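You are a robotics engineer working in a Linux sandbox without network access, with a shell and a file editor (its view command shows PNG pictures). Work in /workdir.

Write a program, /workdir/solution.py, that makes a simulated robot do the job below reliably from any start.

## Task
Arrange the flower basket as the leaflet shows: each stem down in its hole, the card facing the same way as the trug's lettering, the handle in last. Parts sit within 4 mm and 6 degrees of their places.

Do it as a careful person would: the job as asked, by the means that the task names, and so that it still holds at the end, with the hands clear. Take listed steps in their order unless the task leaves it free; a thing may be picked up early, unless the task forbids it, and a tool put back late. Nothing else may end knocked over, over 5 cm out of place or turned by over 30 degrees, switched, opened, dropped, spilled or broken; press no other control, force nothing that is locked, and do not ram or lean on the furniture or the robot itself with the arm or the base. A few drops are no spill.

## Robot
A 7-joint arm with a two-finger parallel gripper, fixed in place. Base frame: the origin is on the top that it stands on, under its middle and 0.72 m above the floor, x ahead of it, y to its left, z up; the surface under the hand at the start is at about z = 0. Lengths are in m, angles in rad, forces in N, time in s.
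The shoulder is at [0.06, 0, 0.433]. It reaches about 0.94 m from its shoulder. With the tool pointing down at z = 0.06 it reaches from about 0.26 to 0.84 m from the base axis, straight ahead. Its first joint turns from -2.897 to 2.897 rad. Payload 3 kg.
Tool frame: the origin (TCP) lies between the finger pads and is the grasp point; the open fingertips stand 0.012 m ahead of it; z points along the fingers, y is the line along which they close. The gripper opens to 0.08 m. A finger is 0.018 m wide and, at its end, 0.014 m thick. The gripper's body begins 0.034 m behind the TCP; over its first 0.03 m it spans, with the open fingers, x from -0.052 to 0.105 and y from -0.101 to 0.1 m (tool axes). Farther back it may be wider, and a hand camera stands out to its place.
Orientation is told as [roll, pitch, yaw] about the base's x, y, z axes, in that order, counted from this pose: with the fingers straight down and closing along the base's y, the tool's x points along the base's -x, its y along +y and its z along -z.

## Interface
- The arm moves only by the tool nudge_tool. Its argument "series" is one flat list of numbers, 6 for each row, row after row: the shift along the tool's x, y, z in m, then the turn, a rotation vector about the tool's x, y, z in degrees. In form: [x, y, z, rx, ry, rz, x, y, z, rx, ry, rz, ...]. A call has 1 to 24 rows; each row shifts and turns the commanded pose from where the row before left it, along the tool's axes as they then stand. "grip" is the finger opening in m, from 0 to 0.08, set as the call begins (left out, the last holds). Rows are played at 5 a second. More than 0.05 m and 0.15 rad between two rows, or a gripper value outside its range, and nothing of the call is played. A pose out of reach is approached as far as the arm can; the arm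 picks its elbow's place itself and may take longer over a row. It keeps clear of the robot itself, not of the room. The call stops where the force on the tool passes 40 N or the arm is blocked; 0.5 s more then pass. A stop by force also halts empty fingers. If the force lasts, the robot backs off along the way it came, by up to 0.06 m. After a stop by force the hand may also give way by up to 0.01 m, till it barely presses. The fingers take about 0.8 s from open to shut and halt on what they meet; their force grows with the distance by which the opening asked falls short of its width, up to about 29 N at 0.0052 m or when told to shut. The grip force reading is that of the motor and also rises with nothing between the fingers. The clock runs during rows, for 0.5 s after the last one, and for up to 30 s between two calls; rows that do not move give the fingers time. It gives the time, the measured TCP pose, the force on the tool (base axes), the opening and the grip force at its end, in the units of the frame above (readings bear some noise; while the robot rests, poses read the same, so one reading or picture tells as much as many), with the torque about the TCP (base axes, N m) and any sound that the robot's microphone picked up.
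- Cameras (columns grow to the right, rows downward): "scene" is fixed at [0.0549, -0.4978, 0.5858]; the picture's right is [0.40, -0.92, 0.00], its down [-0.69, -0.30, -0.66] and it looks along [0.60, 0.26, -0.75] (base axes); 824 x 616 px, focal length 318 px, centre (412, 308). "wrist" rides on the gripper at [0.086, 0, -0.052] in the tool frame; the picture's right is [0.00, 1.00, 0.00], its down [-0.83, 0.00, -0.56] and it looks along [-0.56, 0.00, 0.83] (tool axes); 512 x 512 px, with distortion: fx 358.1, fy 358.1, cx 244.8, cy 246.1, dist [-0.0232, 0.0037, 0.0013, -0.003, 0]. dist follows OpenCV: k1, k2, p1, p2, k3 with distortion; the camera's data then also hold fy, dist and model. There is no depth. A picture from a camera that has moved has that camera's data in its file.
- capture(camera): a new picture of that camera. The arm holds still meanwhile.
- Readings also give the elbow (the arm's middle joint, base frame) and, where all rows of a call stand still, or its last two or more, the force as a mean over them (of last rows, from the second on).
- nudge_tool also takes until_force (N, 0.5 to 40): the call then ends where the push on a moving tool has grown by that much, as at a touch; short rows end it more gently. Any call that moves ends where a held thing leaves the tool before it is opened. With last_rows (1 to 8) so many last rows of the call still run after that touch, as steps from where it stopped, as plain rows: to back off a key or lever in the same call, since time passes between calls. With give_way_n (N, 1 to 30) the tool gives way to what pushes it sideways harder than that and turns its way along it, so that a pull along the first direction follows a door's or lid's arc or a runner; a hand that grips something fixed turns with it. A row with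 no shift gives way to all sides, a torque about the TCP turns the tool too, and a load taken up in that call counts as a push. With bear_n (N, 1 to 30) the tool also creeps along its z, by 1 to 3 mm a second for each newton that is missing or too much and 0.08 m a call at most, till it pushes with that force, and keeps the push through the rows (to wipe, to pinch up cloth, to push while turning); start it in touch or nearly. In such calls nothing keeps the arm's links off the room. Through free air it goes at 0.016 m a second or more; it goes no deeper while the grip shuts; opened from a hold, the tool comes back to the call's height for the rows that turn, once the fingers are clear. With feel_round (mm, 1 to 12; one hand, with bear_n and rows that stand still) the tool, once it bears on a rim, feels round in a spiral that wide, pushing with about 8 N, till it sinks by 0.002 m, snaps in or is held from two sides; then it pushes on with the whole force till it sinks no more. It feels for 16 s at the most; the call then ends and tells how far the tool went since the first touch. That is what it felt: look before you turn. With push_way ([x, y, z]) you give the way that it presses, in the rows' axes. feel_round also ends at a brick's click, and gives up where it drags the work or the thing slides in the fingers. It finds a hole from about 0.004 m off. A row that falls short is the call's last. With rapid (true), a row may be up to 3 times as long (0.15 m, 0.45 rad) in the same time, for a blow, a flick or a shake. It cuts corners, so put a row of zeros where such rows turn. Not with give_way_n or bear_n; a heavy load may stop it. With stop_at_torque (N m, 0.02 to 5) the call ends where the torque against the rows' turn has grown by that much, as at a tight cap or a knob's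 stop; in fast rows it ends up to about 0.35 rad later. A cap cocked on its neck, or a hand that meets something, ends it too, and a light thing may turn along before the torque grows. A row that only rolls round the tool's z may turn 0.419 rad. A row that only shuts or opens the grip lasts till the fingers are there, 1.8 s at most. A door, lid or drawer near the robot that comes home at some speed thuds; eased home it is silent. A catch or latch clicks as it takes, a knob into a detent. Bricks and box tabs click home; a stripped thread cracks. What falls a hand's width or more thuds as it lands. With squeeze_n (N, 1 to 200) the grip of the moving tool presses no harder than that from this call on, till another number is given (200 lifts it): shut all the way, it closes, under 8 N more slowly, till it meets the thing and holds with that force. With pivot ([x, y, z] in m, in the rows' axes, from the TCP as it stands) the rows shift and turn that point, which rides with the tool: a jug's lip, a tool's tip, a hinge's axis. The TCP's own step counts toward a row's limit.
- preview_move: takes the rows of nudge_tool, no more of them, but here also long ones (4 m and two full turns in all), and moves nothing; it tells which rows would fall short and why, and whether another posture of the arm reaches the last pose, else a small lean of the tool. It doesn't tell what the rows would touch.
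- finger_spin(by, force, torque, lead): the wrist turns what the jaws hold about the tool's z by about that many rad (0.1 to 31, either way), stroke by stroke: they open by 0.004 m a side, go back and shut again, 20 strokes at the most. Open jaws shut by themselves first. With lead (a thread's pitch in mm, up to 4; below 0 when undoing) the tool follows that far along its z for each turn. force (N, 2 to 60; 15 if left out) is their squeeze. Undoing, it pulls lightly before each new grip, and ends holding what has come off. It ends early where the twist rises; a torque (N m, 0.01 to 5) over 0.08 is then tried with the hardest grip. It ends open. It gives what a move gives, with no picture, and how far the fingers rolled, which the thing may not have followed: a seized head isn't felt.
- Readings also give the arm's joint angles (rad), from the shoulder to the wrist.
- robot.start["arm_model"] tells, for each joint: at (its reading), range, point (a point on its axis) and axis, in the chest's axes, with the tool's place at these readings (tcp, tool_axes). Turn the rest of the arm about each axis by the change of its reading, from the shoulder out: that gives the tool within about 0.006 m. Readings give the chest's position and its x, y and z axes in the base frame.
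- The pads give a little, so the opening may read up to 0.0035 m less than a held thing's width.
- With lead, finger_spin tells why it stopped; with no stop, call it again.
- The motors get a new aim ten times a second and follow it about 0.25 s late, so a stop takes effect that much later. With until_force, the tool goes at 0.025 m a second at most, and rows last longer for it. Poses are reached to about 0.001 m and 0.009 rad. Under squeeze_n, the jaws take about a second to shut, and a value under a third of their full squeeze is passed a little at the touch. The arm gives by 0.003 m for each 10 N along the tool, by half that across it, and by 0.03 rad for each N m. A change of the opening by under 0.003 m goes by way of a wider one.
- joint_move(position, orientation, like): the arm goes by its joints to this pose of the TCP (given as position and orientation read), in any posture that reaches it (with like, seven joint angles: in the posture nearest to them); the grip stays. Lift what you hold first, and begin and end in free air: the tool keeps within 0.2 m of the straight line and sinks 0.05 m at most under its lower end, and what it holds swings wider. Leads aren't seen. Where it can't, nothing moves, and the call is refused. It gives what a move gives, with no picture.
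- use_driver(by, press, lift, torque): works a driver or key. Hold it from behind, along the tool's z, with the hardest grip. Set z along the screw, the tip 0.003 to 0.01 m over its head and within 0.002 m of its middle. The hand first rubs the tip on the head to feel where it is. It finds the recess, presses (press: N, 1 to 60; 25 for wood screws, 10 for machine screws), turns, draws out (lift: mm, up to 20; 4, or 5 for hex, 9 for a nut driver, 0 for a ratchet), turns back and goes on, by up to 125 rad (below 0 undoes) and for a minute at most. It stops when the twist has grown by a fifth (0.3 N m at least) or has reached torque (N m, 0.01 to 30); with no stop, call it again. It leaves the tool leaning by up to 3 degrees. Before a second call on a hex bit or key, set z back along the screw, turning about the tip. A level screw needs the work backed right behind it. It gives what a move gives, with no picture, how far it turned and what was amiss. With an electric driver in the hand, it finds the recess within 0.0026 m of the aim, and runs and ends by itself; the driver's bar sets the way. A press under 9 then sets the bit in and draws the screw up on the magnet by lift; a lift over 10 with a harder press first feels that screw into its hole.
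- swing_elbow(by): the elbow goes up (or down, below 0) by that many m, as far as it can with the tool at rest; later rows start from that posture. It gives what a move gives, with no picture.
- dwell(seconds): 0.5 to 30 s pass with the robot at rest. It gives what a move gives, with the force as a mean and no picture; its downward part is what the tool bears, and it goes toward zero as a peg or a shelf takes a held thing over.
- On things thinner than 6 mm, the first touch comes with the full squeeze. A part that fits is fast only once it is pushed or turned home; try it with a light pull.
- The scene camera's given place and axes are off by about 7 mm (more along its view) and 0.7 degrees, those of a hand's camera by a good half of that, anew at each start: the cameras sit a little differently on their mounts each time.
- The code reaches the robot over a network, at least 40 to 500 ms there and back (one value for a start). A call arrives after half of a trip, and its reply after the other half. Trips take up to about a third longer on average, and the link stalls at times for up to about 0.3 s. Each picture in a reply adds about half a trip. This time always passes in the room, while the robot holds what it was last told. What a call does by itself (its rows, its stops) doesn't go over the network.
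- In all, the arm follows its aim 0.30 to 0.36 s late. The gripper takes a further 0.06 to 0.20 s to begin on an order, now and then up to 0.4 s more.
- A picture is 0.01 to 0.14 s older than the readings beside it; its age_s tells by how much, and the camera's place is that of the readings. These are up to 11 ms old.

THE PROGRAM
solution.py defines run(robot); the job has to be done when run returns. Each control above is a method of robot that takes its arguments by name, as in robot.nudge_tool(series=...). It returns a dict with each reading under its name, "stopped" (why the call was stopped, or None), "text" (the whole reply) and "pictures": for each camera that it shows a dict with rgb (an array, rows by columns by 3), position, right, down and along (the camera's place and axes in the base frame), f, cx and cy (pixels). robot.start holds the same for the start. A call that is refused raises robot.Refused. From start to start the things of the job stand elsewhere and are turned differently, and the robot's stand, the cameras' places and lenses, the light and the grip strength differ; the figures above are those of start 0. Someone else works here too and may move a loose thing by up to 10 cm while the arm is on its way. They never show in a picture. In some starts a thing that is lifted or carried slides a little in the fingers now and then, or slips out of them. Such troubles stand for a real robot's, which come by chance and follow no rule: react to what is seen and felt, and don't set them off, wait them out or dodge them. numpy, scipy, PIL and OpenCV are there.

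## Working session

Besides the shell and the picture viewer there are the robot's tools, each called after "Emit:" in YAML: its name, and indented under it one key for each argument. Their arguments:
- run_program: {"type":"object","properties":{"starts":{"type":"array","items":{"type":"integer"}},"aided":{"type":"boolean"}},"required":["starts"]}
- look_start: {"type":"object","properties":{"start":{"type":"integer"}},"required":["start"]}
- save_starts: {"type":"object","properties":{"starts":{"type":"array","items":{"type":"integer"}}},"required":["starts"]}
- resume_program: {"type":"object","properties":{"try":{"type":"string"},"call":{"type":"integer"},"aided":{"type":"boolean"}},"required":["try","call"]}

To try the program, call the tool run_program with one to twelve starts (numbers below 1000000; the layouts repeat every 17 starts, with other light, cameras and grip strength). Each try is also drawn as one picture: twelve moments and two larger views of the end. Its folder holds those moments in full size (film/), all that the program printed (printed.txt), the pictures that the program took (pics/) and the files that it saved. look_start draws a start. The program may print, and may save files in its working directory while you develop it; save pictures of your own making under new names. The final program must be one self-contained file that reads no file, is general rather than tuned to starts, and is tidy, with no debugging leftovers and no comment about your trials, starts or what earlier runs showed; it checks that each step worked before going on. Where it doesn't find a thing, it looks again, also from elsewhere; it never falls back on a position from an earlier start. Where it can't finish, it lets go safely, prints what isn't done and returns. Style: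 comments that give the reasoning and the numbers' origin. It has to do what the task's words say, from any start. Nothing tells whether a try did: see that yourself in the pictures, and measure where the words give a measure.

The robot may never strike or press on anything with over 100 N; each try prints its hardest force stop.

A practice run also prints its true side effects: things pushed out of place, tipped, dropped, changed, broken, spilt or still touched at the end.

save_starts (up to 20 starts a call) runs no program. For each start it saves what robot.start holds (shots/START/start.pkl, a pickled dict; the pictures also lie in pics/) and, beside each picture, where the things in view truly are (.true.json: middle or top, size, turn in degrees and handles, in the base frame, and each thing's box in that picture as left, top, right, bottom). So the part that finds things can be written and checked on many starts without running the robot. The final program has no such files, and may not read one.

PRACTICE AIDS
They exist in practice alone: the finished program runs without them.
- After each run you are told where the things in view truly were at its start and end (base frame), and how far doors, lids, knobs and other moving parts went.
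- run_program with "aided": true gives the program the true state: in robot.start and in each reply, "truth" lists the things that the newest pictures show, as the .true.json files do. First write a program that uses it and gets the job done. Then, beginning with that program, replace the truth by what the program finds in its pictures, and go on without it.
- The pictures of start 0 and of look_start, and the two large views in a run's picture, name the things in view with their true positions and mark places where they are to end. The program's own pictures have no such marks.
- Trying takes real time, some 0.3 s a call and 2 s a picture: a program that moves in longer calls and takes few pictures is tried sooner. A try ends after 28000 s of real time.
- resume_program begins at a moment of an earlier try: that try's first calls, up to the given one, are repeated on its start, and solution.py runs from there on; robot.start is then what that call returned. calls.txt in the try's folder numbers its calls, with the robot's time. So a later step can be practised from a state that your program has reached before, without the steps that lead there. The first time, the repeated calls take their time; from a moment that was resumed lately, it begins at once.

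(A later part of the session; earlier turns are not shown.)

```bash
cd /workdir; cat parts/00_head.py parts/10_geometry.py parts/20_clearance.py parts/30_arm.py
```

```text
"""Arranges the flower basket as its leaflet shows."""
import contextlib
import copy
import itertools
import warnings
from collections import Counter, namedtuple
from dataclasses import dataclass, replace

import cv2
import numpy as np
from scipy import ndimage
from scipy.spatial.distance import cdist
from scipy.spatial.transform import Rotation


# ---------------------------------------------------------------------------------------------
# Geometry. Poses are 4 x 4 matrices; most helpers also take stacks of them.
# ---------------------------------------------------------------------------------------------

UP = np.array([0.0, 0.0, 1.0])
TOOL_DOWN = np.diag([-1.0, 1.0, -1.0])  # the tool's axes at roll = pitch = yaw = 0


class Trouble(Exception):
    """The job cannot go on; the message says why."""


class Mishap(Exception):
    """A step went wrong but may be tried again, after a fresh look at some places."""

    def __init__(self, message, *places):
        super().__init__(message)
        self.places = places


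def norm(vectors):
    return np.sqrt(np.einsum("...i,...i", vectors, vectors))


def unit(vectors):
    vectors = np.asarray(vectors, float)
    return vectors / np.maximum(norm(vectors), 1e-12)[..., None]


def cheapest(costs):
    """The indices of the finite costs, lowest first."""
    return np.argsort(costs)[:np.isfinite(costs).sum()]


def heading(angle):
    """The level unit vector at this angle from the base's x."""
    return np.stack([np.cos(angle), np.sin(angle), np.zeros_like(angle, float)], -1)


def cone(*tilts, count=12):
    """Upward directions at these tilts from the vertical, count of them round each."""
    round_about = heading(np.arange(count) * 2 * np.pi / count)
    return np.concatenate([np.cos(tilt) * UP + np.sin(tilt) * round_about if tilt else UP[None]
                           for tilt in tilts])


def spin(vectors):
    """The rotation matrices of rotation vectors."""
    vectors = np.asarray(vectors, float)
    return Rotation.from_rotvec(vectors.reshape(-1, 3)).as_matrix().reshape(*vectors.shape, 3)


def turn_of(rotations):
    """The rotation vectors of rotation matrices."""
    flat = Rotation.from_matrix(rotations.reshape(-1, 3, 3))
    return flat.as_rotvec().reshape(rotations.shape[:-1])


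def pose(position=(0, 0, 0), rotation=np.eye(3)):
    position, rotation = np.asarray(position, float), np.asarray(rotation, float)
    result = np.zeros(np.broadcast_shapes(position.shape[:-1], rotation.shape[:-2]) + (4, 4))
    result[..., :3, :3], result[..., :3, 3], result[..., 3, 3] = rotation, position, 1
    return result


def flat_pose(x, y, yaw, z=0.0):
    return pose((x, y, z), spin(yaw * UP))


HALF_TURN = flat_pose(0, 0, np.pi)


def yaw_of(frame):
    return np.arctan2(frame[1, 0], frame[0, 0])


def inverse(frames):
    """Not by transposing, which would treble a pose's rounding errors at each use."""
    return np.linalg.inv(frames)


def carry(frames, points):
    """Points given in a frame (or in each of a stack of frames), told in its parent's axes."""
    points = np.asarray(points, float)
    if frames.ndim == 2 or points.ndim == 1:
        return np.einsum("...ij,...j->...i", frames[..., :3, :3], points) + frames[..., :3, 3]
    return points @ np.swapaxes(frames[..., :3, :3], -1, -2) + frames[..., None, :3, 3]


def shifted(frames, offset):
    return pose(frames[..., :3, 3] + offset, frames[..., :3, :3])


def gap_between(a, b):
    """How far apart two poses are: in m and in rad."""
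    turn = turn_of(np.swapaxes(a[..., :3, :3], -1, -2) @ b[..., :3, :3])
    return norm(a[..., :3, 3] - b[..., :3, 3]), norm(turn)


def straight(start, end, step, turn):
    """Poses on the straight way to end, at most step and turn apart; start is left out."""
    length, angle = gap_between(start, end)
    count = int(max(1, np.ceil(length / step), np.ceil(angle / turn)))
    share = np.arange(1, count + 1)[:, None] / count
    whole = turn_of(start[:3, :3].T @ end[:3, :3])
    return pose(start[:3, 3] + share * (end[:3, 3] - start[:3, 3]),
                start[:3, :3] @ spin(share * whole))


def across(axis):
    """Two unit vectors square to axis and to each other; the first is level."""
    level = np.cross(UP, axis)
    first = unit(level) if norm(level) > 1e-6 else np.array([0.0, 1.0, 0.0])
    return first, np.cross(axis, first)


# ---------------------------------------------------------------------------------------------
# Clearance. Things are boxes and balls; the hand is boxes along its own axes, the arm balls.
# ---------------------------------------------------------------------------------------------

NO_BALLS = np.zeros((0, 4))
Shape = namedtuple("Shape", "boxes balls", defaults=((), NO_BALLS))


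def box(frame, low, high):
    """The box between two corners given in frame, as its middle's pose and its half sizes."""
    low, high = np.asarray(low, float), np.asarray(high, float)
    return frame @ pose((low + high) / 2), np.abs(high - low) / 2


def rod(start, end, radius):
    """A round bar as a row of balls (x, y, z, radius), a radius apart."""
    count = int(np.ceil(norm(np.subtract(end, start)) / radius)) + 1
    return np.column_stack([np.linspace(start, end, count), np.full(count, radius)])


def bounds(balls):
    """The middle and the radius of one ball round them all."""
    middle = balls[:, :3].mean(0)
    return middle, (norm(balls[:, :3] - middle) + balls[:, 3]).max()


def carry_balls(frame, balls):
    return np.column_stack([carry(frame, balls[:, :3]), balls[:, 3]])


# The hand as (low corner, high corner, room to leave), in the tool's axes. The spans are the
# data sheet's, split into parts as the scene camera shows them. The arm tracks to 1 mm and
# 0.01 rad, so the room grows from 1.5 mm at the fingers to 10 mm at the wrist.
HAND_PARTS = (
    ((-0.023, -0.102, -0.060), (0.023, 0.102, -0.034), 0.004),   # body, finger side
    ((-0.032, -0.104, -0.125), (0.032, 0.104, -0.060), 0.006),   # body, flange side, cable
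    ((-0.053, -0.020, -0.082), (-0.020, 0.020, -0.042), 0.004),  # box on its back
    ((0.074, -0.014, -0.082), (0.110, 0.014, -0.044), 0.004),    # camera
    ((0.020, -0.007, -0.100), (0.080, 0.007, -0.064), 0.004),    # camera's boom
    ((-0.046, -0.097, -0.150), (0.046, 0.046, -0.098), 0.008),   # last link with its buttons
    ((-0.046, -0.046, -0.260), (0.046, 0.046, -0.150), 0.010),   # wrist
)
# A finger as (half width, thickness, from z, to z): it thickens toward its root.
FINGER_PARTS = ((0.009, 0.0145, -0.009, 0.012), (0.010, 0.021, -0.020, -0.009),
                (0.0105, 0.027, -0.036, -0.020))
FINGER_ROOM = 0.0015
ARM_ROOM = 0.015
# The robot's own stand, as the scene camera shows it: foot, plate, the base's back, mast, and
# the base's round column.
STAND = Shape([box(np.eye(4), (-0.140, -0.125, 0.00), (0.125, 0.140, 0.07)),
               box(np.eye(4), (-0.200, -0.140, 0.07), (0.153, 0.218, 0.10)),
               box(np.eye(4), (-0.100, -0.097, 0.10), (0.050, 0.097, 0.20)),
               box(np.eye(4), (-0.190, 0.130, 0.10), (-0.110, 0.210, 1.20))],
              np.linspace((0.06, 0, 0.11, 0.078), (0.06, 0, 0.45, 0.06), 12))


def slab(height):
    """All that is under a height."""
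    return Shape([box(np.eye(4), (-3, -3, -1), (3, 3, height))])


def hand_boxes(opening, fingers=True, body=True):
    """Middles, half sizes and the room to leave, for the hand at a finger opening."""
    parts = list(HAND_PARTS) if body else []
    if fingers:
        parts += [((-half, side * opening / 2, low), (half, side * (opening / 2 + thick), high),
                   FINGER_ROOM) for side in (-1, 1) for half, thick, low, high in FINGER_PARTS]
    low, high, room = (np.array(column, float) for column in zip(*parts))
    return (low + high) / 2, np.abs(high - low) / 2, room


def outside(offsets, halves):
    """Signed distance from boxes, of points told from their middles along their axes."""
    excess = np.abs(offsets) - halves
    return norm(np.maximum(excess, 0)) + np.minimum(excess.max(-1), 0)


def boxes_apart(frames, halves, middles, own_halves):
    """Widest gap over the 15 separating axes between boxes at frames (n) and each of some
    boxes (m) that lie along the axes: n x m, below 0 where they overlap."""
    rotation = frames[:, :3, :3]
    slant = np.abs(rotation)
    offset = frames[:, None, :3, 3] - middles
    gap = (np.abs(offset) - own_halves - (slant @ halves[..., None])[:, None, :, 0]).max(-1)
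    gap = np.maximum(gap, (np.abs(offset @ rotation) - halves[:, None] - own_halves @ slant).max(-1))
    theirs = slant[:, :, [1, 2, 0]] * halves[:, None, [2, 0, 1]] \
        + slant[:, :, [2, 0, 1]] * halves[:, None, [1, 2, 0]]
    for i, j, k in ((0, 1, 2), (1, 2, 0), (2, 0, 1)):
        span = np.abs(offset[..., k, None] * rotation[:, None, j]
                      - offset[..., j, None] * rotation[:, None, k])
        ours = own_halves[:, j, None] * slant[:, None, k] + own_halves[:, k, None] * slant[:, None, j]
        length = np.sqrt(np.maximum(1 - rotation[:, None, i] ** 2, 0))
        edge = (span - ours - theirs[:, None, i]) / np.maximum(length, 1e-3)
        gap = np.maximum(gap, np.where(length > 1e-3, edge, -np.inf).max(-1))
    return gap


class Obstacles:
    """A set of shapes that the hand, the arm and what they hold must keep off."""

    FAR = 0.06  # gaps wider than this are all alike

    def __init__(self, shapes):
        self.shapes = list(shapes)
        boxes = [each for shape in self.shapes for each in shape.boxes]
        self.frames = np.array([frame for frame, _ in boxes]).reshape(-1, 4, 4)
        self.halves = np.array([half for _, half in boxes]).reshape(-1, 3)
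        self.back = inverse(self.frames)
        self.clusters = [(shape.balls, *bounds(shape.balls)) for shape in self.shapes if len(shape.balls)]

    def _from_boxes(self, points):
        """Distance of each point (n) from each box (m): n x m."""
        return outside(carry(self.back, points), self.halves[:, None]).T

    def point_gap(self, points):
        """Distance from each point to the nearest shape, up to FAR at least."""
        flat = points.reshape(-1, 3)
        gap = self._from_boxes(flat).min(1, initial=1.0)
        for balls, middle, size in self.clusters:
            near = np.flatnonzero(norm(flat - middle) - size < np.minimum(gap, 2.5 * self.FAR))
            if len(near):
                apart = cdist(flat[near], balls[:, :3]) - balls[:, 3]
                gap[near] = np.minimum(gap[near], apart.min(1))
        return gap.reshape(points.shape[:-1])

    def hand_gap(self, tools, hand, far=FAR):
        """What is left, beyond the room it needs, between the hand and the shapes at each pose."""
        middles, halves, room = hand
        gap, back = np.full(len(tools), far), inverse(tools)
        # A ball of 0.19 m round the middle of the hand's body holds all of it.
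        core, reach = carry(tools, (0.0, 0.0, -0.11)), 0.19 + far
        which, other = np.nonzero(self._from_boxes(core) < reach)
        apart = boxes_apart(back[which] @ self.frames[other], self.halves[other], middles, halves)
        np.minimum.at(gap, which, (apart - room).min(1))
        for balls, middle, size in self.clusters:
            if norm(core - middle).min(initial=9) > reach + size:
                continue
            rough = outside(carry(back, middle)[:, None] - middles, halves) - size - room
            which, part = np.nonzero(rough < gap[:, None])
            local = carry(back[which], balls[:, :3]) - middles[part, None]
            apart = (outside(local, halves[part, None]) - balls[:, 3]).min(1) - room[part]
            np.minimum.at(gap, which, apart)
        return gap

    def load_gap(self, tools, load):
        """The same for balls that ride with the tool."""
        gap = np.full(len(tools), self.FAR)
        for balls in np.array_split(load, len(load) // 40 + 1) if len(load) else []:
            middle, size = bounds(balls)
            near = self.point_gap(carry(tools, middle)) < size + gap
            apart = self.point_gap(carry(tools[near], balls[:, :3])) - balls[:, 3]
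            gap[near] = np.minimum(gap[near], apart.min(1))
        return gap

    def hides(self, eyes, points):
        """Whether the shapes hide each of some points from each eye: eyes x points."""
        ways, runs = unit(eyes[:, None] - points), np.geomspace(0.002, 0.22, 18)[:, None]
        return self.point_gap(points[:, None] + runs * ways[:, :, None]).min(-1) < 0

# ---------------------------------------------------------------------------------------------
# The arm: its kinematics, ways between poses, and the calls that move it.
# ---------------------------------------------------------------------------------------------

OPEN = 0.08
FULL, GENTLE = 200, 4  # squeezes: all that the motor gives (29 N), and some 100 times a flower's weight
SWING_ROOMS = (0.025, 0.012)  # to leave round a long move: as a rule, and in a tight corner
# Straight moves from a pose: their length, the posture after them, and the poses at their ends.
Way = namedtuple("Way", "length joints stops")


class Chain:
    """Forward and inverse kinematics from the arm model that the robot gives."""

    SPARE = 0.06  # rad to keep from a joint's ends; the model is good to about 0.01 rad
    # The robot refuses joint moves with the elbow folded or the upper arm back farther than this.
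    FOLDED, BACK = 2.7, -0.85

    def __init__(self, start):
        model = start["arm_model"]
        chest = pose(start["chest position"], np.transpose(start["chest axes"]))
        self.rest = np.array(model["at"])
        self.low, self.high = np.transpose(model["range"])
        self.axes = unit(np.array(model["axis"]) @ chest[:3, :3].T)
        self.points = carry(chest, model["point"])
        self.tool = chest @ pose(model["tcp"], np.transpose(model["tool_axes"]))
        self.crosses = np.cross(np.eye(3), self.axes[:, None])
        # Balls round the links, each with the joint it rides on: upper arm, elbow, forearm,
        # wrist. The forearm's flat half and the wrist's cap lie on the right of the arm.
        shoulder, upper, elbow, wrist = self.points[1:5]
        left, along = self.axes[5], self.axes[4]
        self.links = [(2, rod((shoulder + upper) / 2, upper, 0.07)),
                      (3, rod(elbow - 0.05 * self.axes[3], elbow + 0.05 * self.axes[3], 0.07)),
                      (4, rod(wrist - 0.33 * along, wrist - 0.2 * along, 0.065)),
                      (4, rod(wrist - 0.2 * along - 0.05 * left, wrist - 0.08 * left, 0.045)),
                      (5, rod(wrist - 0.07 * left, wrist, 0.058))]

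    def motions(self, joints):
        """How each link has moved from the model's posture: n x 7 poses."""
        angle = (joints - self.rest)[..., None, None]
        rotation = np.eye(3) + np.sin(angle) * self.crosses \
            + (1 - np.cos(angle)) * (self.crosses @ self.crosses)
        result = pose(self.points - (rotation @ self.points[..., None])[..., 0], rotation)
< truncated lines 334-451 >
...      for a, b in zip(corners, corners[1:])]), **options)

    def shift(self, offset, **options):
        return self.line(shifted(self.aim, offset), **options)

    def trim(self, goal, point):
        """Brings the tool to goal, as judged at a point that rides with it. Joint friction leaves
        about 0.7 mm after any move, and a full correction overshoots, so it makes 70 % at a time."""
        for _ in range(4):
            at = carry(self.tool, point)
            shift, turn = carry(goal, point) - at, turn_of(goal[:3, :3] @ self.tool[:3, :3].T)
            if norm(shift * (1, 1, 0.5)) < 0.0004 and norm(turn) < 0.004:
                break
            self.line(pose(at + 0.7 * shift, spin(0.7 * turn)) @ pose(-at) @ self.aim)

    def grip(self, opening, squeeze=FULL):
        """Sets the opening and waits for the fingers; returns the width that they then read."""
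        self.opening = float(np.clip(opening, 0, OPEN))
        for _ in range(1 if squeeze == FULL else 5):  # they shut slowly for a gentle squeeze
            before = self.width
            self._play(self.aim[None], rest=0, grip=self.opening, squeeze_n=squeeze)
            if abs(self.width - before) < 0.001:
                break
        return self.width

    def swing(self, joints, tool):
        """Goes by the joints to a pose; tells whether it got there in the posture asked."""
        with warnings.catch_warnings(action="ignore"):  # at a pitch of 90 degrees any roll will do
            angles = Rotation.from_matrix(tool[:3, :3] @ TOOL_DOWN).as_euler("xyz")
        try:
            self._read(self.robot.joint_move(position=tool[:3, 3].tolist(),
                                             orientation=angles.tolist(), like=joints.tolist()))
        except self.robot.Refused:
            self.stopped = None
            self.refused = np.vstack([self.refused, self.joints, joints])
            return False
        arrived = not self.stopped and gap_between(tool, self.tool)[0] < 0.006
        self.aim = tool if arrived else self.tool
        return arrived

    # -- Ways ----------------------------------------------------------------------------------

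    def body_gap(self, joints, obstacles):
        """What is left between the arm's links and the obstacles, beyond the room they need."""
        middles, radii = self.chain.link_balls(joints)
        others = Obstacles(shape for shape in obstacles.shapes if shape is not STAND)
        gap = (others.point_gap(middles) - radii).min(1) - ARM_ROOM
        # Only the forearm and the wrist can swing down to the stand.
        far = len(self.chain.links[0][1]) + len(self.chain.links[1][1])
        to_stand = (Obstacles([STAND]).point_gap(middles[:, far:]) - radii[far:]).min(1)
        return np.minimum(gap, to_stand)

    def shuns(self, joints):
        """Whether a posture is no good for a swing to begin or end in."""
        return joints[3] > Chain.FOLDED or joints[1] < Chain.BACK \
            or (np.abs(self.refused - joints).max(1) < 0.12).any()

    def _gaps(self, tools, joints, obstacles):
        hand = hand_boxes(max(self.opening, self.width))
        return np.minimum.reduce([obstacles.hand_gap(tools, hand), self.body_gap(joints, obstacles),
                                  obstacles.load_gap(tools, self.load)])

    def _straight_way(self, joints, start, end, obstacles, room):
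        """The posture after a straight move that keeps room from the obstacles, else None.
        Near an end that is itself closer than that, the move only has to come no closer."""
        way = np.concatenate([start[None], straight(start, end, 0.015, 0.08)])
        from_start, to_end = (norm(way[:, :3, 3] - each[:3, 3]) for each in (start, end))

        def keeps_off(gaps):
            need = np.minimum(min(gaps[0], 0.001) + 0.06 * from_start, min(gaps[-1], 0.001) + 0.06 * to_end)
            return (gaps >= np.minimum(need - 0.001, room)).all()

        if not keeps_off(obstacles.hand_gap(way, hand_boxes(max(self.opening, self.width)))) \
                or not keeps_off(obstacles.load_gap(way, self.load)):
            return None
        postures = self.chain.track(joints, way)
        return postures[-1] if postures is not None and keeps_off(self.body_gap(postures, obstacles)) else None

    def _swing_clear(self, start, end, obstacles, room):
        count = int(np.abs(end - start).max() / (2 * room)) + 2  # a link's end goes up to 0.9 m a rad
        postures = np.linspace(start, end, count)
        return all(self._gaps(self.chain.forward(part), part, obstacles).min() > room
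                   for part in (postures[len(postures) // 9::len(postures) // 4 + 1], postures))

    def _legs(self, start, end):
        """A swing as legs. The robot refuses one that strays 0.2 m from the line or dips 0.05 m,
        so those are split."""
        tools = self.chain.forward(np.linspace(start, end, 21))
        places = tools[:, :3, 3]
        if norm(places - np.linspace(places[0], places[-1], 21)).max() < 0.13 \
                and places[:, 2].min() > min(places[0, 2], places[-1, 2]) - 0.03:
            return [(end, tools[-1])]
        return self._legs(start, (start + end) / 2) + self._legs((start + end) / 2, end)

    def holding(self, width, load):
        """The arm as it would be with another opening and load, to plan with."""
        other = copy.copy(self)
        other.opening, other.width, other.load = width, width, load
        return other

    def exits(self, joints, tool, obstacles, room=SWING_ROOMS[0]):
        """Yields the Ways to free air that lie straight from a pose, nearest first. Up is tried
        first, then back, then aslant."""
        inward = unit((self.chain.points[0] - tool[:3, 3]) * (1, 1, 0))
        inward *= np.clip(4 * norm((tool[:3, 3] - self.chain.points[0])[:2]) - 1.8, -0.4, 0.6)
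        ways = unit([UP, UP - 0.4 * tool[:3, 2], UP + inward, -tool[:3, 2], *cone(0.6, 1.1, count=8)])
        hand = hand_boxes(max(self.opening, self.width))
        for length in (0.0, 0.07, 0.14, 0.22, 0.32):
            ends = shifted(tool, length * ways[:None if length else 1])
            ends = ends[np.minimum(obstacles.hand_gap(ends, hand), obstacles.load_gap(ends, self.load)) > room + 0.002]
            for end in ends:
                after = self._straight_way(joints, tool, end, obstacles, 0.008)
                if after is not None and self._gaps(end[None], after[None], obstacles)[0] > room + 0.002:
                    yield Way(length, after, [tool, end] if length else [tool])
                    break

    def lowest(self, tool):
        """The height of the lowest point of the hand and its load at a pose."""
        middles, halves, _ = hand_boxes(max(self.opening, self.width))
        return tool[2, 3] + min((middles @ tool[2, :3] - halves @ np.abs(tool[2, :3])).min(),
                                (self.load[:, :3] @ tool[2, :3] - self.load[:, 3]).min(initial=0))

    def withdraw(self, obstacles, height=0.0):
        """Goes straight out to free air, and on up, if it can, till the hand is well over a height."""
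        _, joints, stops = next(self.exits(self.joints, self.aim, obstacles), (0, self.joints, [self.aim]))
        end, lack = stops[-1], height + 0.04 - self.lowest(stops[-1])
        for rise in np.array([1, 0.6, 0.3] if lack > 0.005 and height else []) * lack:
            after = self._straight_way(joints, end, shifted(end, rise * UP), obstacles, 0.012)
            if after is not None and self.chain.strain(after) < self.chain.strain(joints) + 0.4 \
                    and self._gaps(shifted(end, rise * UP)[None], after[None], obstacles)[0] > 0.027:
                stops.append(shifted(end, rise * UP))
                break
        if len(stops) > 1:
            self.line(*stops[1:], step=0.025)

    def _branches(self, tree, other, obstacles, room):
        """Yields new Ways for a tree of them, roomiest first. Each goes on from the nearest one's
        end toward one of the other tree's ends, or toward a posture with the hand high."""
        ends, theirs = (np.array([way.joints for way in each]) for each in (tree, other))
        aims = np.concatenate([each[self.chance.integers(len(each), size=16)] for each in (ends, theirs)])
        aims[::2, 1:6] = -0.1, 0, 2, 0, 1.2
        aims += self.chance.normal(0, 0.4, aims.shape)
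        nearest = norm(aims[:, None] - ends).argmin(1)
        steps = np.clip(aims, self.chain.low + 0.2, self.chain.high - 0.2) - ends[nearest]
        steps *= self.chance.uniform(0.15, 0.7, (len(aims), 1)) / np.abs(steps).max(1, keepdims=True)
        tools = self.chain.forward(ends[nearest] + steps)
        gaps = self._gaps(tools, ends[nearest] + steps, obstacles)
        for index in cheapest(np.where(gaps > room, -gaps, np.inf))[:8]:
            length, joints, stops = tree[nearest[index]]
            after = self._straight_way(joints, stops[-1], tools[index], obstacles, room)
            if after is not None and self._gaps(tools[index][None], after[None], obstacles)[0] > room:
                yield Way(length + 0.2, after, stops + [tools[index]])

    def _meetings(self, trees, obstacles, room):
        """Yields pairs of Ways, one from each of two trees, with clear air between their ends. When
        the first ones are used up, the trees grow toward each other by turns."""
        pairs = sorted(itertools.product(*trees), key=lambda pair: pair[0].length + pair[1].length)
        for side in (0, 1) * 15 * all(trees):
            yield from ((out, into) for out, into in pairs if self._swing_clear(out.joints, into.joints, obstacles, room))
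            new, other = list(self._branches(trees[side], trees[1 - side], obstacles, room)), trees[1 - side]
            trees[side] += new
            pairs = [(way, meets)[::1 - 2 * side] for way in new[:4] for meets in sorted(
                other, key=lambda each: norm(each.joints - way.joints) + 2 * self.shuns(each.joints))[:2]]

    def route(self, joints, tool, obstacles, onward=(), strain=0.3):
        """Legs to a pose, each a posture and the pose to swing to, or None and the poses to go
        straight through; None if there is no way. Without a swing the arm picks its own posture,
        which must add no more than some strain, and serve for the onward poses too."""

        def serves(stops, room):
            after = self.joints
            for start, end in zip(stops, stops[1:]):
                after = self._straight_way(after, start, end, obstacles, room)
                if after is None:
                    return False
            note("rows", after)
            return self.chain.strain(after) < self.chain.strain(joints) + strain \
                and self.follows(after, [tool, *onward], obstacles) is not None

        length, angle = gap_between(self.aim, tool)
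        if length < 0.35 and angle < 1.7 and serves([self.aim, tool], 0.012):
            return [(None, [tool])]
        for room in SWING_ROOMS:
            trees = [list(self.exits(*each, obstacles, room)) for each in ((self.joints, self.aim), (joints, tool))]
            tries = 12
            for out, into in self._meetings(trees, obstacles, room):
                if not self.shuns(out.joints) and not self.shuns(into.joints):
                    legs = self._legs(out.joints, into.joints)[:-1] + [(into.joints, into.stops[-1])]
                    return [(None, out.stops[1:]), *legs, (None, into.stops[-2::-1])]
                count = int(np.abs(into.joints - out.joints).max() / 0.3) + 2
                stops = [*out.stops, *self.chain.forward(np.linspace(out.joints, into.joints, count))[1:-1], *into.stops[::-1]]
                tries -= 1
                if tries >= 0 and serves(stops, 0.008):
                    return [(None, stops[1:])]
        return None

    def follows(self, joints, stops, obstacles):
        """The posture after going straight through some stops with the links clear, else None."""
        way = [stops[0][None]] + [straight(a, b, 0.02, 0.1) for a, b in zip(stops, stops[1:])]
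        postures = self.chain.track(joints, np.concatenate(way))
        return postures[-1] if postures is not None and self.body_gap(postures, obstacles).min() > 0 else None

    def go(self, joints, stops, obstacles, attempts):
        """Goes to the first of some stops, in a posture from which it can follow the rest; tells
        whether it got there. The robot refuses a swing that comes near anything, itself too, by a
        measure of its own; another way is then sought. A stop ends the move."""
        for attempt in range(attempts):
            legs = self.route(joints, stops[0], obstacles, stops[1:], strain=0.3 + 0.5 * attempt)
            if legs is None:
                note("no route", self.joints, joints)
                if attempt:
                    break
                continue
            arrived = all(not to or self.line(*to) if posture is None else self.swing(posture, to) for posture, to in legs)
            note("went", [len(to) if p is None else "S" for p, to in legs], arrived, self.joints)
            if arrived and self.follows(self.joints, stops, obstacles) is not None:
                return True
            if self.stopped:
                break
        return False

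    def reachable(self, tools, obstacles, effort=0.1):
        """For each pose the best posture and its cost (infinite where there is none)."""
        joints, good = self.chain.postures(tools, self.joints)
        cost = self.chain.strain(joints) + effort * np.abs(joints - self.joints).max(-1)
        gap = np.full(good.shape, -1.0)
        gap[good] = self.body_gap(joints[good], obstacles)
        cost = np.where(gap > 0, cost + 20 * np.maximum(0.02 - gap, 0), np.inf)
        best = cost.argmin(1)
        return joints[np.arange(len(tools)), best], cost.min(1)

    def go_to_any(self, tools, costs, obstacles, height):
        """Goes to the cheapest of some poses that is clear, within reach and over a height, if
        there is one. It keeps over that height on the way too, unless it cannot rise to it."""
        wider = Obstacles(obstacles.shapes + [slab(height)])
        self.withdraw(obstacles, height)
        on_the_way = wider if self.lowest(self.aim) > height + 0.03 else obstacles
        gap = np.minimum(wider.hand_gap(tools, hand_boxes(max(self.opening, self.width))),
                         wider.load_gap(tools, self.load))
        costs = np.where(gap > 0.015, costs + 10 * np.maximum(0.03 - gap, 0), np.inf)
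        order = cheapest(costs)

        def choices():
            for first in range(0, min(len(order), 400), 80):
                batch = order[first:first + 80]
                joints, strain = self.reachable(tools[batch], wider)
                yield from ((joints[best], tools[batch[best]]) for best in cheapest(costs[batch] + strain)[:2])

        return any(self.go(joints, [tool], on_the_way, 2) for joints, tool in itertools.islice(choices(), 3))
```

```bash
cd /workdir; sed -n 38,168p parts/30_arm.py
```

```text
    def motions(self, joints):
        """How each link has moved from the model's posture: n x 7 poses."""
        angle = (joints - self.rest)[..., None, None]
        rotation = np.eye(3) + np.sin(angle) * self.crosses \
            + (1 - np.cos(angle)) * (self.crosses @ self.crosses)
        result = pose(self.points - (rotation @ self.points[..., None])[..., 0], rotation)
        for joint in range(1, 7):
            result[:, joint] = result[:, joint - 1] @ result[:, joint]
        return result

    def forward(self, joints):
        return self.motions(joints)[:, 6] @ self.tool

    def link_balls(self, joints):
        moved = self.motions(joints)
        middles = np.concatenate([carry(moved[:, j], balls[:, :3]) for j, balls in self.links], 1)
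        return middles, np.concatenate([balls[:, 3] for _, balls in self.links])

    def spare(self, joints):
        return np.minimum(joints - self.low, self.high - joints).min(-1)

    def strain(self, joints):
        """A cost that is low for postures with the elbow up and all joints off their ends."""
        near = np.maximum(0.45 - np.minimum(joints - self.low, self.high - joints), 0)
        return 6 * (near ** 2).sum(-1) + 0.12 * joints[..., 2] ** 2 + 0.04 * joints[..., 4] ** 2 \
            + 2 * np.maximum(0.7 - joints[..., 3], 0) + 2 * np.maximum(self.BACK - joints[..., 1], 0)

    def solve(self, joints, tools, rounds, ease=0.0):
        """Damped least-squares steps toward the tool poses, and whether each got there. With
        ease the elbow also swings to less strain; without, it moves least, as the robot's does."""
        for _ in range(rounds):
            moved = self.motions(joints)
            now = moved[:, 6] @ self.tool
            axes = (moved[..., :3, :3] @ self.axes[..., None])[..., 0]
            points = (moved[..., :3, :3] @ self.points[..., None])[..., 0] + moved[..., :3, 3]
            # Turns count as the shift they cause 0.3 m away.
            columns = np.concatenate([np.cross(axes, now[:, None, :3, 3] - points), 0.3 * axes], -1)
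            turn = turn_of(tools[:, :3, :3] @ np.swapaxes(now[:, :3, :3], 1, 2))
            error = np.concatenate([tools[:, :3, 3] - now[:, :3, 3], 0.3 * turn], -1)
            push = np.maximum(0.45 - (joints - self.low), 0) - np.maximum(0.45 - (self.high - joints), 0)
            wish = ease * (3 * push - joints * (0, 0, 0.12, 0, 0.04, 0, 0))
            rows = np.swapaxes(columns, 1, 2)
            damping = (2e-5 + 0.05 * (error ** 2).sum(-1))[:, None, None] * np.eye(6)
            wanted = error[..., None] - rows @ wish[..., None]
            step = wish + (columns @ np.linalg.solve(rows @ columns + damping, wanted))[..., 0]
            step /= np.maximum(np.abs(step).max(-1, keepdims=True) / 0.5, 1)
            joints = np.clip(joints + step, self.low + self.SPARE, self.high - self.SPARE)
        length, angle = gap_between(self.forward(joints), tools)
        return joints, (length < 0.0015) & (angle < 0.01)

    def postures(self, tools, now):
        """Postures for each tool pose, from several first guesses: n x guesses x 7, and which hold."""
        shapes = np.array([(0, 0.2, 0, 2.2, 0, 0.8, 0), (0.6, 0.3, -0.7, 2.2, 1.2, 1.0, 0),
                           (-0.6, 0.3, 0.7, 2.2, -1.2, 1.0, 0), (0.9, 0.6, -1.2, 2.3, -1.3, 0.8, 0),
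                           (-0.9, 0.6, 1.2, 2.3, 1.3, 0.8, 0)])
        wrist = carry(tools, (0.0, 0.0, -0.2)) - self.points[0]
        guess = np.tile(shapes, (len(tools), 1, 1))
        guess[..., 0] += np.arctan2(wrist[:, 1], wrist[:, 0])[:, None]
        guess = np.concatenate([guess, np.tile(now, (len(tools), 1, 1))], 1).reshape(-1, 7)
        goals = np.repeat(tools, len(shapes) + 1, 0)
        # The last joint starts at the roll that fits best, taken within its range.
        left = np.swapaxes(self.forward(guess)[:, :3, :3], 1, 2) @ goals[:, :3, :3]
        roll = guess[:, 6] + np.arctan2(left[:, 1, 0] - left[:, 0, 1], left[:, 0, 0] + left[:, 1, 1])
        middle = (self.low[6] + self.high[6]) / 2
        guess[:, 6] = (roll - middle + np.pi) % (2 * np.pi) - np.pi + middle
        joints, _ = self.solve(np.clip(guess, self.low, self.high), goals, 22, ease=0.35)
        joints, good = self.solve(joints, goals, 5)
        return joints.reshape(len(tools), -1, 7), good.reshape(len(tools), -1)

    def track(self, joints, way):
        """The postures along a row of close poses, or None if the arm cannot follow it."""
        result, joints = [], joints[None]
        for tool in way:
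            after, good = self.solve(joints, tool[None], 3)
            if not good[0] or np.abs(after - joints).max() > 0.45:
                return None
            joints = after
            result.append(joints[0])
        return np.array(result)


class Arm:
    """The robot, with its last readings and the pose that it was last told."""

    def __init__(self, robot):
        self.robot, self.chain = robot, Chain(robot.start)
        self.load = NO_BALLS  # what the hand holds, in the tool's axes
        self.refused = np.zeros((0, 7))  # the postures between which the robot would not swing
        self.chance = np.random.default_rng(0)
        self._read(robot.start)
        self.aim, self.opening = self.tool, self.width

    def _read(self, reply):
        rotation = Rotation.from_euler("xyz", reply["orientation"]).as_matrix() @ TOOL_DOWN
        self.tool = pose(reply["position"], rotation)
        self.joints = np.array(reply["joint angles"])
        self.width, self.force = reply["grip_width"], np.array(reply["wrist_force"])
        self.stopped = reply["stopped"]

    # -- Calls ---------------------------------------------------------------------------------

    def _play(self, way, rest=1, **options):
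        """Plays close poses as rows, then rests; tells whether the tool got there unhindered."""
        way = np.concatenate([way, np.repeat(way[-1:], rest, 0)])
        for first in range(0, len(way), 24):
            part = way[first:first + 24]
            steps = inverse(np.concatenate([self.aim[None], part[:-1]])) @ part
            rows = np.column_stack([steps[:, :3, 3], np.degrees(turn_of(steps[:, :3, :3]))])
            self._read(self.robot.nudge_tool(series=rows.round(6).ravel().tolist(), **options))
            self.aim = part[-1]
            if self.stopped:
                break
        length, angle = gap_between(self.aim, self.tool)
        if self.stopped or length > 0.006 or angle > 0.04:
            self.aim = self.tool
            return False
        return True

    def line(self, *stops, step=0.035, **options):
        """Goes straight from stop to stop at step m a row (a row lasts 0.2 s)."""
        corners = [self.aim, *stops]
        turn = min(0.13, 4 * step)
        return self._play(np.concatenate([straight(a, b, step, turn)
                                          for a, b in zip(corners, corners[1:])]), **options)

    def shift(self, offset, **options):
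        return self.line(shifted(self.aim, offset), **options)

    def trim(self, goal, point):
        """Brings the tool to goal, as judged at a point that rides with it. Joint friction leaves
```

```bash
cd /workdir; cat parts/85_plan.py parts/88_gauge.py
```

```text
# ---------------------------------------------------------------------------------------------
# Holds: the ways in which the fingers can take each kind of thing.
# ---------------------------------------------------------------------------------------------

# In the thing's frame: the tool, and the point that is gripped. Then the width between the shut
# fingers, the opening to come with, and a cost for how much less sure this hold is than the
# best. A rough hold serves only to move a thing aside. Last, the squeeze to take it with.
Hold = namedtuple("Hold", "tool point width opening cost rough squeeze", defaults=(FULL,))


def backed(tools, by):
    return tools @ pose((0, 0, -by))


def hold_at(point, width, opening, cost, lean=0, roll=0, turn=0, depth=0.0, rough=False):
    """A hold on a point that lies depth ahead of the TCP. From above and closing along y, the
    tool is turned about z, rolled about x and then leans about its own y (degrees); a positive
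    lean lowers the camera. The pads end 12 mm ahead of the TCP, so depth costs more and more."""
    turn, roll, lean = np.radians((turn, roll, lean))
    rotation = spin(turn * UP) @ spin((roll, 0, 0)) @ spin((0, -lean, 0)) @ TOOL_DOWN
    return Hold(backed(pose(point, rotation), depth), np.array(point, float), width, opening,
                cost + 8000 * depth ** 2, rough)


def flower_holds(kind, stems, tips):
    """Across the head; across the stem at some heights, and roughly at some near the tip; and,
    where the hand only fits along the stem, on the head's rim with the last 12 mm of the fingers."""
    low, high, radius = kind.drum
    head, holds = (0, 0, (low + high) / 2), []
    for lean, side in itertools.product((0, 20, 35, 45, 55, 65, 75, 90, 105, 120, 135), (1, -1)):
        holds += [hold_at(head, 2 * radius, 2 * radius + spare, 0.004 * lean + 35 * (0.016 - spare),
                          side * lean, depth=depth, rough=lean > 90)
                  for depth in (0, 0.004, 0.008, 0.011)[:3 + (kind is LAVENDER)] for spare in (0.016, 0.008)]
        holds += [hold_at((0, 0, z), 2 * STEM, opening, 0.2 + 0.004 * lean + 35 * (0.02 - opening),
                          side * lean, depth=depth, rough=lean > 105 or z in tips)
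                  for z in (stems + tips) * (lean > 50) for depth in (0.003, 0.008) for opening in (0.02, 0.012)]
    # On a rose's small rim the fingers meet the calyx too, and a hard squeeze would pop it out.
    low, cost, squeeze = (low - 0.008, 2.6, 2 * GENTLE) if kind in ROSES else (low, 1.6, FULL)
    return holds + [hold_at((0, 0, (low + high) / 2), high - low, high - low + spare,
                            cost - 8000 * radius ** 2 + 35 * (0.016 - spare),
                            roll=roll, depth=radius, rough=True)._replace(squeeze=squeeze)
                    for roll in (90, -90) for spare in (0.016, 0.008) if kind is not LAVENDER]


def brick_holds():
    """Across its top edge: the trug's sides come up to 20 mm under that."""
    return [hold_at((x, 0, 0.054), 0.054, opening, 12 * abs(x) + 0.01 * abs(lean) + 30 * (OPEN - opening),
                    lean, depth=depth)
            for x in (0, -0.025, 0.025, -0.05, 0.05, -0.07, 0.07) for depth in (0, 0.007)
            for lean in (0, -12, 12, -24, 24, -36, 36, -50, 50) for opening in (OPEN, 0.066)]


def card_holds():
    """By its edges or by its faces."""
    return [hold_at((0, -0.0013, 0.066), width, width + 0.018, cost + 0.004 * abs(lean), side * lean,
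                    turn=turn + half, depth=depth)
            for width, turn, cost in ((0.04, 90, 0), (0.0026, 0, 0.3)) for half in (0, 180)
            for lean in (0, 9, 16, 25, 35, 45, 60, 75) for side in (1, -1) for depth in (0, 0.006, 0.011)]


def handle_holds():
    """On its wrap, which has eight flats: between two of them it would turn in the fingers."""
    return [hold_at((0, 0, BAR_Z), 2 * WRAP, 0.04, 0.004 * abs(roll) + 0.01 * abs(lean), lean, roll, depth=depth)
            for roll in (0, -45, 45, -90, 90) for lean in (0, -15, 15, -30, 30, -45, 45) for depth in (0, 0.004, 0.008)]


def self_clear(kind, holds):
    """The holds in which only the pads touch the thing."""
    itself = Obstacles([kind.shape])
    return [hold for hold in holds if itself.hand_gap(hold.tool[None], hand_boxes(hold.opening), 0.001) > -0.001]


HOLDS = {kind: self_clear(kind, holds) for kind, holds in {
    **{rose: flower_holds(rose, (0.034,), (0.014,)) for rose in ROSES},
    DAISY: flower_holds(DAISY, (0.05, 0.072), (0.03,)),
    SUNFLOWER: flower_holds(SUNFLOWER, (0.07, 0.1), (0.04,)), LAVENDER: flower_holds(LAVENDER, (0.07,), ()),
    BRICK: brick_holds(), CARD: card_holds(), HANDLE: handle_holds()}.items()}
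# A card that lies flat is too thin to aim at: the fingers stop over its edges and feel for the table.
OVER_FLAT_CARD = [hold_at((0, -0.0013, 0.063), 0.04, 0.054, 0.03 * (90 - lean) - 6000 * depth ** 2, side * lean,
                          turn=turn, depth=depth)
                  for turn in (90, 270) for lean in (90, 75) for side in (1, -1) for depth in (0.014, 0.017)]


def lies_flat(thing):
    return thing.kind is CARD and abs(thing.frame[2, 1]) > 0.95


def unseen_tip(hold):
    """A cost for holds in which the camera cannot check the tip that is to find a hole: it sees
    from 0 to 69 degrees off the tool's z, and the head hides what lies behind it."""
    eye = carry(hold.tool, (0.086, 0, -0.052))
    x, _, z = -eye @ hold.tool[:3, :3]
    return 0.7 * (not 0.03 < np.arctan2(-x, z) < 1.15 or norm(eye[:2]) < 0.25 * eye[2])


# ---------------------------------------------------------------------------------------------
# Planning: choosing a hold with which a thing can be both picked up and set where it is to go.
# ---------------------------------------------------------------------------------------------

# The tool's poses before, at and after a pick or a setting down, and the posture at the first.
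Move = namedtuple("Move", "cost joints stops")
BACK_OFF, HOVER, RELEASE = 0.06, 0.052, 0.009
ROOMY = 0.005  # a gap that costs nothing


def twins(kind, frame):
    """The frames that stand for the same pose of a thing. A flower's begin with y level."""
    if kind in FLOWERS:
        level, third = across(frame[:3, 2])
        return pose(frame[:3, 3], np.column_stack([-third, level, frame[:3, 2]]) @ yaws(15))
    return frame @ pose(rotation=yaws(360 if kind is CARD else 180))


def narrowest(ways, openings, obstacles, least=0.0):
    """The hand's narrowest gap along each of some ways, up to ROOMY. Once it is under least, the
    rest of a way is left out."""
    gaps, openings = np.full(len(ways[0]), ROOMY), np.broadcast_to(openings, len(ways[0]))
    for opening, way in itertools.product(np.unique(openings), ways):
        left = (gaps > least) & (openings == opening)
        if left.any():
            gaps[left] = np.minimum(gaps[left], obstacles.hand_gap(way[left], hand_boxes(opening), ROOMY))
    return gaps


def tightness(gaps):
    return np.where(gaps > 0, 100 * (ROOMY - gaps), np.inf)


def workable(tools, least=0.0):
    """A quick first test: the shut hand is over the table, the fingers point no more than 20
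    degrees upward, and the wrist, 0.21 m behind them, is within the arm's 0.8 m."""
    middles, halves, room = hand_boxes(0.01)
    lowest = tools[:, 2, :3] @ middles.T - np.abs(tools[:, 2, :3]) @ halves.T - room
    return (tools[:, 2, 3] + lowest.min(1) > least) & (tools[:, 2, 2] < 0.35) \
        & (norm(carry(tools, (0, 0, -0.21)) - (0.06, 0, 0.433)) < 0.795)


def moves(arm, tools, costs, stops_of, obstacles, most):
    """Yields the index and the Move of poses that the arm can work at, the cheaper ones first.
    For an index, stops_of gives the stops with the arm as it is on coming and on going, or None."""
    order = cheapest(costs)[:most]
    for first in range(0, len(order), 40):
        batch = order[first:first + 40]
        joints, strain = arm.reachable(tools[batch], obstacles, effort=0.02)
        for best in cheapest(costs[batch] + strain)[:20]:
            stops, coming, going = stops_of(batch[best])
            if stops is None:
                continue
            ends = [arm.follows(joints[best], [stops[1], end], obstacles) for end in stops[::2]]
            if all(posture is not None and next(each.exits(posture, end, obstacles), None)
                   for each, posture, end in zip((coming, going), ends, stops[::2])):
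                yield batch[best], Move(costs[batch[best]] + strain[best], ends[0], stops)


def turned(point, axis, angles):
    """The motions that turn things about a line."""
    return pose(point, spin(np.multiply.outer(angles, axis))) @ pose(-point)


def grips(thing, rough):
    """Pairs of a hold and the tool's pose for it on a thing where it is, with or without the rough
    ones. Fingers may also come askew, by up to 45 degrees and with a wider opening, at the card's
    faces or, roughly, at a flower that lies. They swing a thin thing into line as they shut. By
    its edges they may tip the card over the 4 degrees of play in its hole, for 2 cm more reach."""
    frames, found, is_flower = twins(thing.kind, thing.frame), [], thing.kind in FLOWERS
    for hold in OVER_FLAT_CARD if lies_flat(thing) else HOLDS[thing.kind]:
        if hold.rough and not rough:
            continue
        point, thin = carry(thing.frame, hold.point), hold.width < 0.015
        askew = rough and not thing.upright and hold.opening - hold.width < 0.01 if is_flower \
            else thing.kind is CARD and thin
        for angle in (0, 0.38, -0.38, 0.76, -0.76)[:5 if askew else 1]:
            wider = (0.022 if hold.width < 0.025 else 0.008) * np.tan(abs(angle))
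            own = hold._replace(opening=round(hold.opening + wider, 3), cost=hold.cost + 1.5 * abs(angle))
            tools = turned(point, UP, angle) @ frames @ hold.tool
            for frame, tool in zip(*(each[workable(tools, -0.004)] for each in (frames, tools))):
                found.append((own if thin or not angle else own._replace(tool=inverse(frame) @ tool, rough=True), tool))
        if thing.kind is CARD and thing.upright and not thin:
            tools = turned(thing.frame[:3, 3] + HOLE_DEPTH / 2 * UP, thing.frame[:3, 1], (-0.07, 0.07)) @ thing.frame @ hold.tool
            found += [(hold._replace(cost=hold.cost + 1, squeeze=GENTLE), tool) for tool in tools[workable(tools)]]
    return found


def varied(thing, pairs, obstacles):
    """For a thing in a tight corner: holds that lie between the listed ones, by small random
    changes to those that come nearest to fitting."""
    chance, found = np.random.default_rng(0), []
    tools, openings = np.array([tool for _, tool in pairs]), [hold.opening for hold, _ in pairs]
    gaps = narrowest([tools], openings, obstacles, -1)
    for index in np.argsort([0.003 * hold.cost for hold, _ in pairs] - gaps)[:60]:
        hold, tool = pairs[index]
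        is_flower, point = thing.kind in FLOWERS, carry(thing.frame, hold.point)
        for lean, roll, swing, side, depth in chance.uniform(-1, 1, (40, 5)):
            change = turned(carry(inverse(hold.tool), hold.point), (0, 1, 0), 0.13 * lean) \
                @ pose((0.005 * side, 0, 0.002 * depth))
            swung = turned(point, UP, 0.15 * swing * is_flower) \
                @ turned(point, thing.frame[:3, 2], 0.13 * roll * is_flower)
            found.append((hold._replace(tool=hold.tool @ change, cost=hold.cost + 0.2), swung @ tool @ change))
    return found


def approaches(thing, tools, openings, obstacles):
    """For each pose the direction that the open hand best comes from, and a cost. That is along
    the fingers if it can be; their gap is a slot, so it may also be aslant."""
    itself, costs, comes = Obstacles([thing.shape()]), np.full(len(tools), np.inf), np.zeros((len(tools), 3))
    own = np.flatnonzero(workable(tools))
    own = own[narrowest([tools[own]], openings[own], obstacles) > 0]
    for direction in -np.concatenate([cone(0), cone(0.5, count=8), cone(1.1, count=2)]):
        slant = 0.5 * np.arccos(-direction[2])
        left = own[costs[own] > slant + 0.3]
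        come = tools[left, :3, :3] @ direction
        ways = [shifted(tools[left], by * come) for by in (BACK_OFF, 0.02, 0, 0.008, 0.04)]
        cost = tightness(narrowest(ways, openings[left], obstacles)) + slant
        clear = np.flatnonzero(cost < costs[left])
        clear = clear[narrowest([way[clear] for way in ways], openings[left[clear]], itself, -0.001) > -0.001]
        costs[left[clear]], comes[left[clear]] = cost[clear], come[clear]
    return comes, costs


def picks(arm, thing, pairs, obstacles, extra=lambda hold: 0):
    """Yields holds with the Move that picks a thing up in them; extra gives each a further cost."""
    holds, tools = [hold for hold, _ in pairs], np.reshape([tool for _, tool in pairs], (-1, 4, 4))
    comes, costs = approaches(thing, tools, np.array([hold.opening for hold in holds]), obstacles)
    costs += 1.5 * np.abs(tools[:, 2, 1]) * (not thing.upright)  # best with both fingers equally low
    for index in np.flatnonzero(np.isfinite(costs)):
        costs[index] += holds[index].cost + extra(holds[index])
    touching = min(obstacles.load_gap(thing.frame[None], thing.balls(thing.frame))[0], 0)

    def stops_of(index):
        """What stands in a hole leaves straight up, by 5 mm more than the hole is deep; anything
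        else may also leave as the hand came. It may not run into more than it touches now."""
        tool, hold = tools[index], holds[index]
        load = Thing(thing.kind, inverse(hold.tool)).balls(np.eye(4))
        in_hole = thing.upright and thing.kind is not BRICK
        for leave in [0.033 * UP] if in_hole else [0.04 * UP, BACK_OFF * comes[index]]:
            way = shifted(tool, np.linspace(0, 1, 5)[:, None] * leave)
            if leave[2] > 0.01 and obstacles.hand_gap(way, hand_boxes(hold.width)).min() > 0 \
                    and obstacles.load_gap(way, load).min() > touching - 0.003:
                return ([shifted(tool, BACK_OFF * comes[index]), tool, way[-1]],
                        arm.holding(hold.opening, NO_BALLS), arm.holding(hold.width, load))
        return None, None, None

    for index, move in moves(arm, tools, costs, stops_of, obstacles, 480):
        yield holds[index], move


def setting(goals, grasp, width, obstacles):
    """The tool's poses that bring a thing held at grasp to each of some goals, and their costs."""
    tools = goals @ grasp
    costs, own = np.full(len(tools), np.inf), workable(tools)
    if width < 0.005:  # a head that drops on fingers that held its stem is dragged along by them
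        own &= (goals[:, 2, 2] < 0.7) | (goals[:, 2, 3] < goals[:, 2, 3].min(initial=1) + 0.001)
    ways = [backed(tools[own], by) for by in (0, 0.015, 0.04)] + [shifted(tools[own], up * UP) for up in (0.02, HOVER)]
    costs[own] = tightness(narrowest(ways, min(width + RELEASE, OPEN), obstacles))
    return tools, costs


def best_setting(arm, kind, goals, costs, grasp, width, obstacles):
    """The Move that sets a thing held at grasp at the best of some goals, or None."""
    tools, tight = setting(goals, grasp, width, obstacles)
    arms = arm.holding(width, Thing(kind, np.eye(4)).balls(grasp)), arm.holding(width + RELEASE, NO_BALLS)

    def stops_of(index):
        return [shifted(tools[index], HOVER * UP), tools[index], backed(tools[index], 0.04)], *arms

    return next((move for _, move in moves(arm, tools, costs + tight, stops_of, obstacles, 120)), None)


def best_transfer(arm, thing, pairs, goals, costs, obstacles, extra):
    """The cost, the hold and the pick that serve best to bring a thing to one of some goals, or
    None. Of the first three holds that work at both ends it takes the cheapest."""
    rough, settings, found = {}, {}, []

    def at_goal(hold):
        key = hold.tool.tobytes()
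        if key not in rough:
            rough[key] = (costs + setting(goals, hold.tool, hold.width, obstacles)[1]).min()
        return rough[key] + extra(hold)

    for hold, pick in itertools.islice(picks(arm, thing, pairs, obstacles, at_goal), 40):
        key = hold.tool.tobytes()
        if key not in settings:
            settings[key] = best_setting(arm, thing.kind, goals, costs, hold.tool, hold.width, obstacles)
            if settings[key]:
                found.append((pick.cost - rough[key] + settings[key].cost, hold, pick))
        if len(found) > 2 or found and pick.cost > found[0][0] + 0.3:
            break
    return min(found, key=lambda each: each[0], default=None)


# ---------------------------------------------------------------------------------------------
# Gauging: how a thing sits in the fingers. The pads leave it free to slide in their plane and to
# turn about the line between them. The pivot is the gripped point with the tool's axes.
# ---------------------------------------------------------------------------------------------


def gauge_rigid(thing, pivot, picture, fingers):
    """The frame of a held brick, card or handle, and whether the picture tells it."""

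    def fitted(start, doubts):
        seen = Thing(thing.kind, start)
        match, = fit_outlines([Fit(seen, [picture], doubts, pivot, fingers)], REACHES[2:])
        return match.found + 0.5 * score(thing.kind, seen.frame, [picture]), match.found, seen.frame

    best = fitted(thing.frame, (0.001, 0.0005, 0.001, 0.03, 0.03, 0.03))
    if best[1] < 0.5:
        slides = lattice(np.linspace(-0.012, 0.012, 7), 0, np.linspace(-0.012, 0.012, 7))
        turns = np.linspace(-0.8, 0.8, 65)
        trials = pose(slides[:, None], spin(turns[:, None] * (0, 1, 0))).reshape(-1, 4, 4)
        frames = thing.frame @ pivot @ trials @ inverse(pivot)
        unlikely = (8 * norm(slides)[:, None] + 0.1 * np.abs(turns)).ravel()
        other = fitted(frames[(score(thing.kind, frames, [picture]) - unlikely).argmax()],
                       (0.003, 0.0005, 0.003, 0.04, 0.08, 0.04))
        note("gauge other", best[:2], other[:2])
        best = other if other[0] > best[0] + 0.3 else best
    note("gauge rigid", best[0], best[1])
    return (best[2], True) if best[1] > 0.25 else (thing.frame, False)


def stem_ends(flower, side, picture):
    """Looks along a flower's stem for its tip and its neck. Yields those that show, each as a point
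    in the flower's frame, the picture's row that it is at, and how many rows that may be off."""
    stalk, head = flower.kind.parts[:2]
    zs = np.arange(-0.05, 0.14, 0.00025)
    across_it = np.linspace(-0.003, 0.003, 13)[:, None] * side
    pixels = picture.pixels(carry(flower.frame, zs[:, None] * UP)[:, None] + across_it)
    # Glints wash out the stem's colour, but it stays greener than what is on both sides of it.
    red, green, blue = np.log(ndimage.uniform_filter(picture.sample(picture.rgb, pixels), (7, 2, 1)) + 0.02).T
    tint, greens = green - (red + blue) / 2, picture.sample(picture.mask("green"), pixels)
    thin = ramp(tint[6] - np.maximum(tint[1], tint[12]), 0.045, 0.05)
    thick = np.maximum(greens[:, [2, 10]].mean(1), picture.sample(picture.mask(head.colour), pixels[:, 6]))
    shown = picture.shows(pixels[:, 6])
    off_green = shown & (greens[:, [0, 12]].max(1) < 0.5)
    # Blur puts the tip 0.6 mm farther out, and the round calyx the neck as much farther in.
    for z, signs, clear, length, within, doubt in (
            (-0.0006, thin, off_green, 32, 0.05, 2),
            (stalk.points[:, 2].max() + 0.0006, thick, shown, 16, 0.012, 4)):
        rise = ndimage.correlate1d(signs, np.repeat([-1, 0, 1], (length, 1, length)) / length)
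        rise *= ndimage.minimum_filter1d(clear, length) * np.sqrt(np.maximum(1 - ((zs - z) / within) ** 2, 0))
        note("stem end", z, 1000 * (zs[rise.argmax()] - z), rise.max())
        if rise.max() > 0.55:
            yield z * UP, pixels[rise.argmax(), 6, 1], doubt


def gauge_flower(flower, pivot, picture, fingers):
    """The frame of a held flower, and whether its tip shows. In the shut fingers it looks pressed to
    55 % of its width. Its outline tells how it lies between them, and the ends of its stem how it
    has slid and turned."""
    flatten = pivot @ np.diag([1, 0.55, 1, 1]) @ inverse(pivot)
    parts = [part._replace(points=carry(flatten, part.points)) for part in flower.kind.parts]
    seen = Thing(replace(flower.kind, parts=parts), flower.frame)
    fit_outlines([Fit(seen, [picture], (1e-5, 0.0005, 1e-5, 0.03, 1e-5, 0.03), pivot, fingers)], REACHES[2:])
    slides, turns, _ = lattice(np.arange(-0.008, 0.0081, 0.0004), np.arange(-0.5, 0.5, 0.002), 0).T
    trials = pose(slides[:, None] * pivot[2, :3], spin(turns[:, None] * (0, 1, 0)))
    frames = seen.frame @ pivot @ trials @ inverse(pivot)
    # The squeeze pushes a head up to 3 mm along its stem; turns are rare, but may be large.
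    costs = 2 * np.log1p((slides / 0.003) ** 2) + 1.5 * np.log1p((turns / 0.015) ** 2)
    ends = list(stem_ends(seen, seen.frame[:3, :3] @ pivot[:3, 1], picture))
    for point, row, doubt in ends:
        costs += ((picture.pixels(carry(frames, point))[:, 1] - row) / doubt) ** 2 / 2
    return frames[costs.argmin()], any(point[2] < 0 for point, _, _ in ends)
```

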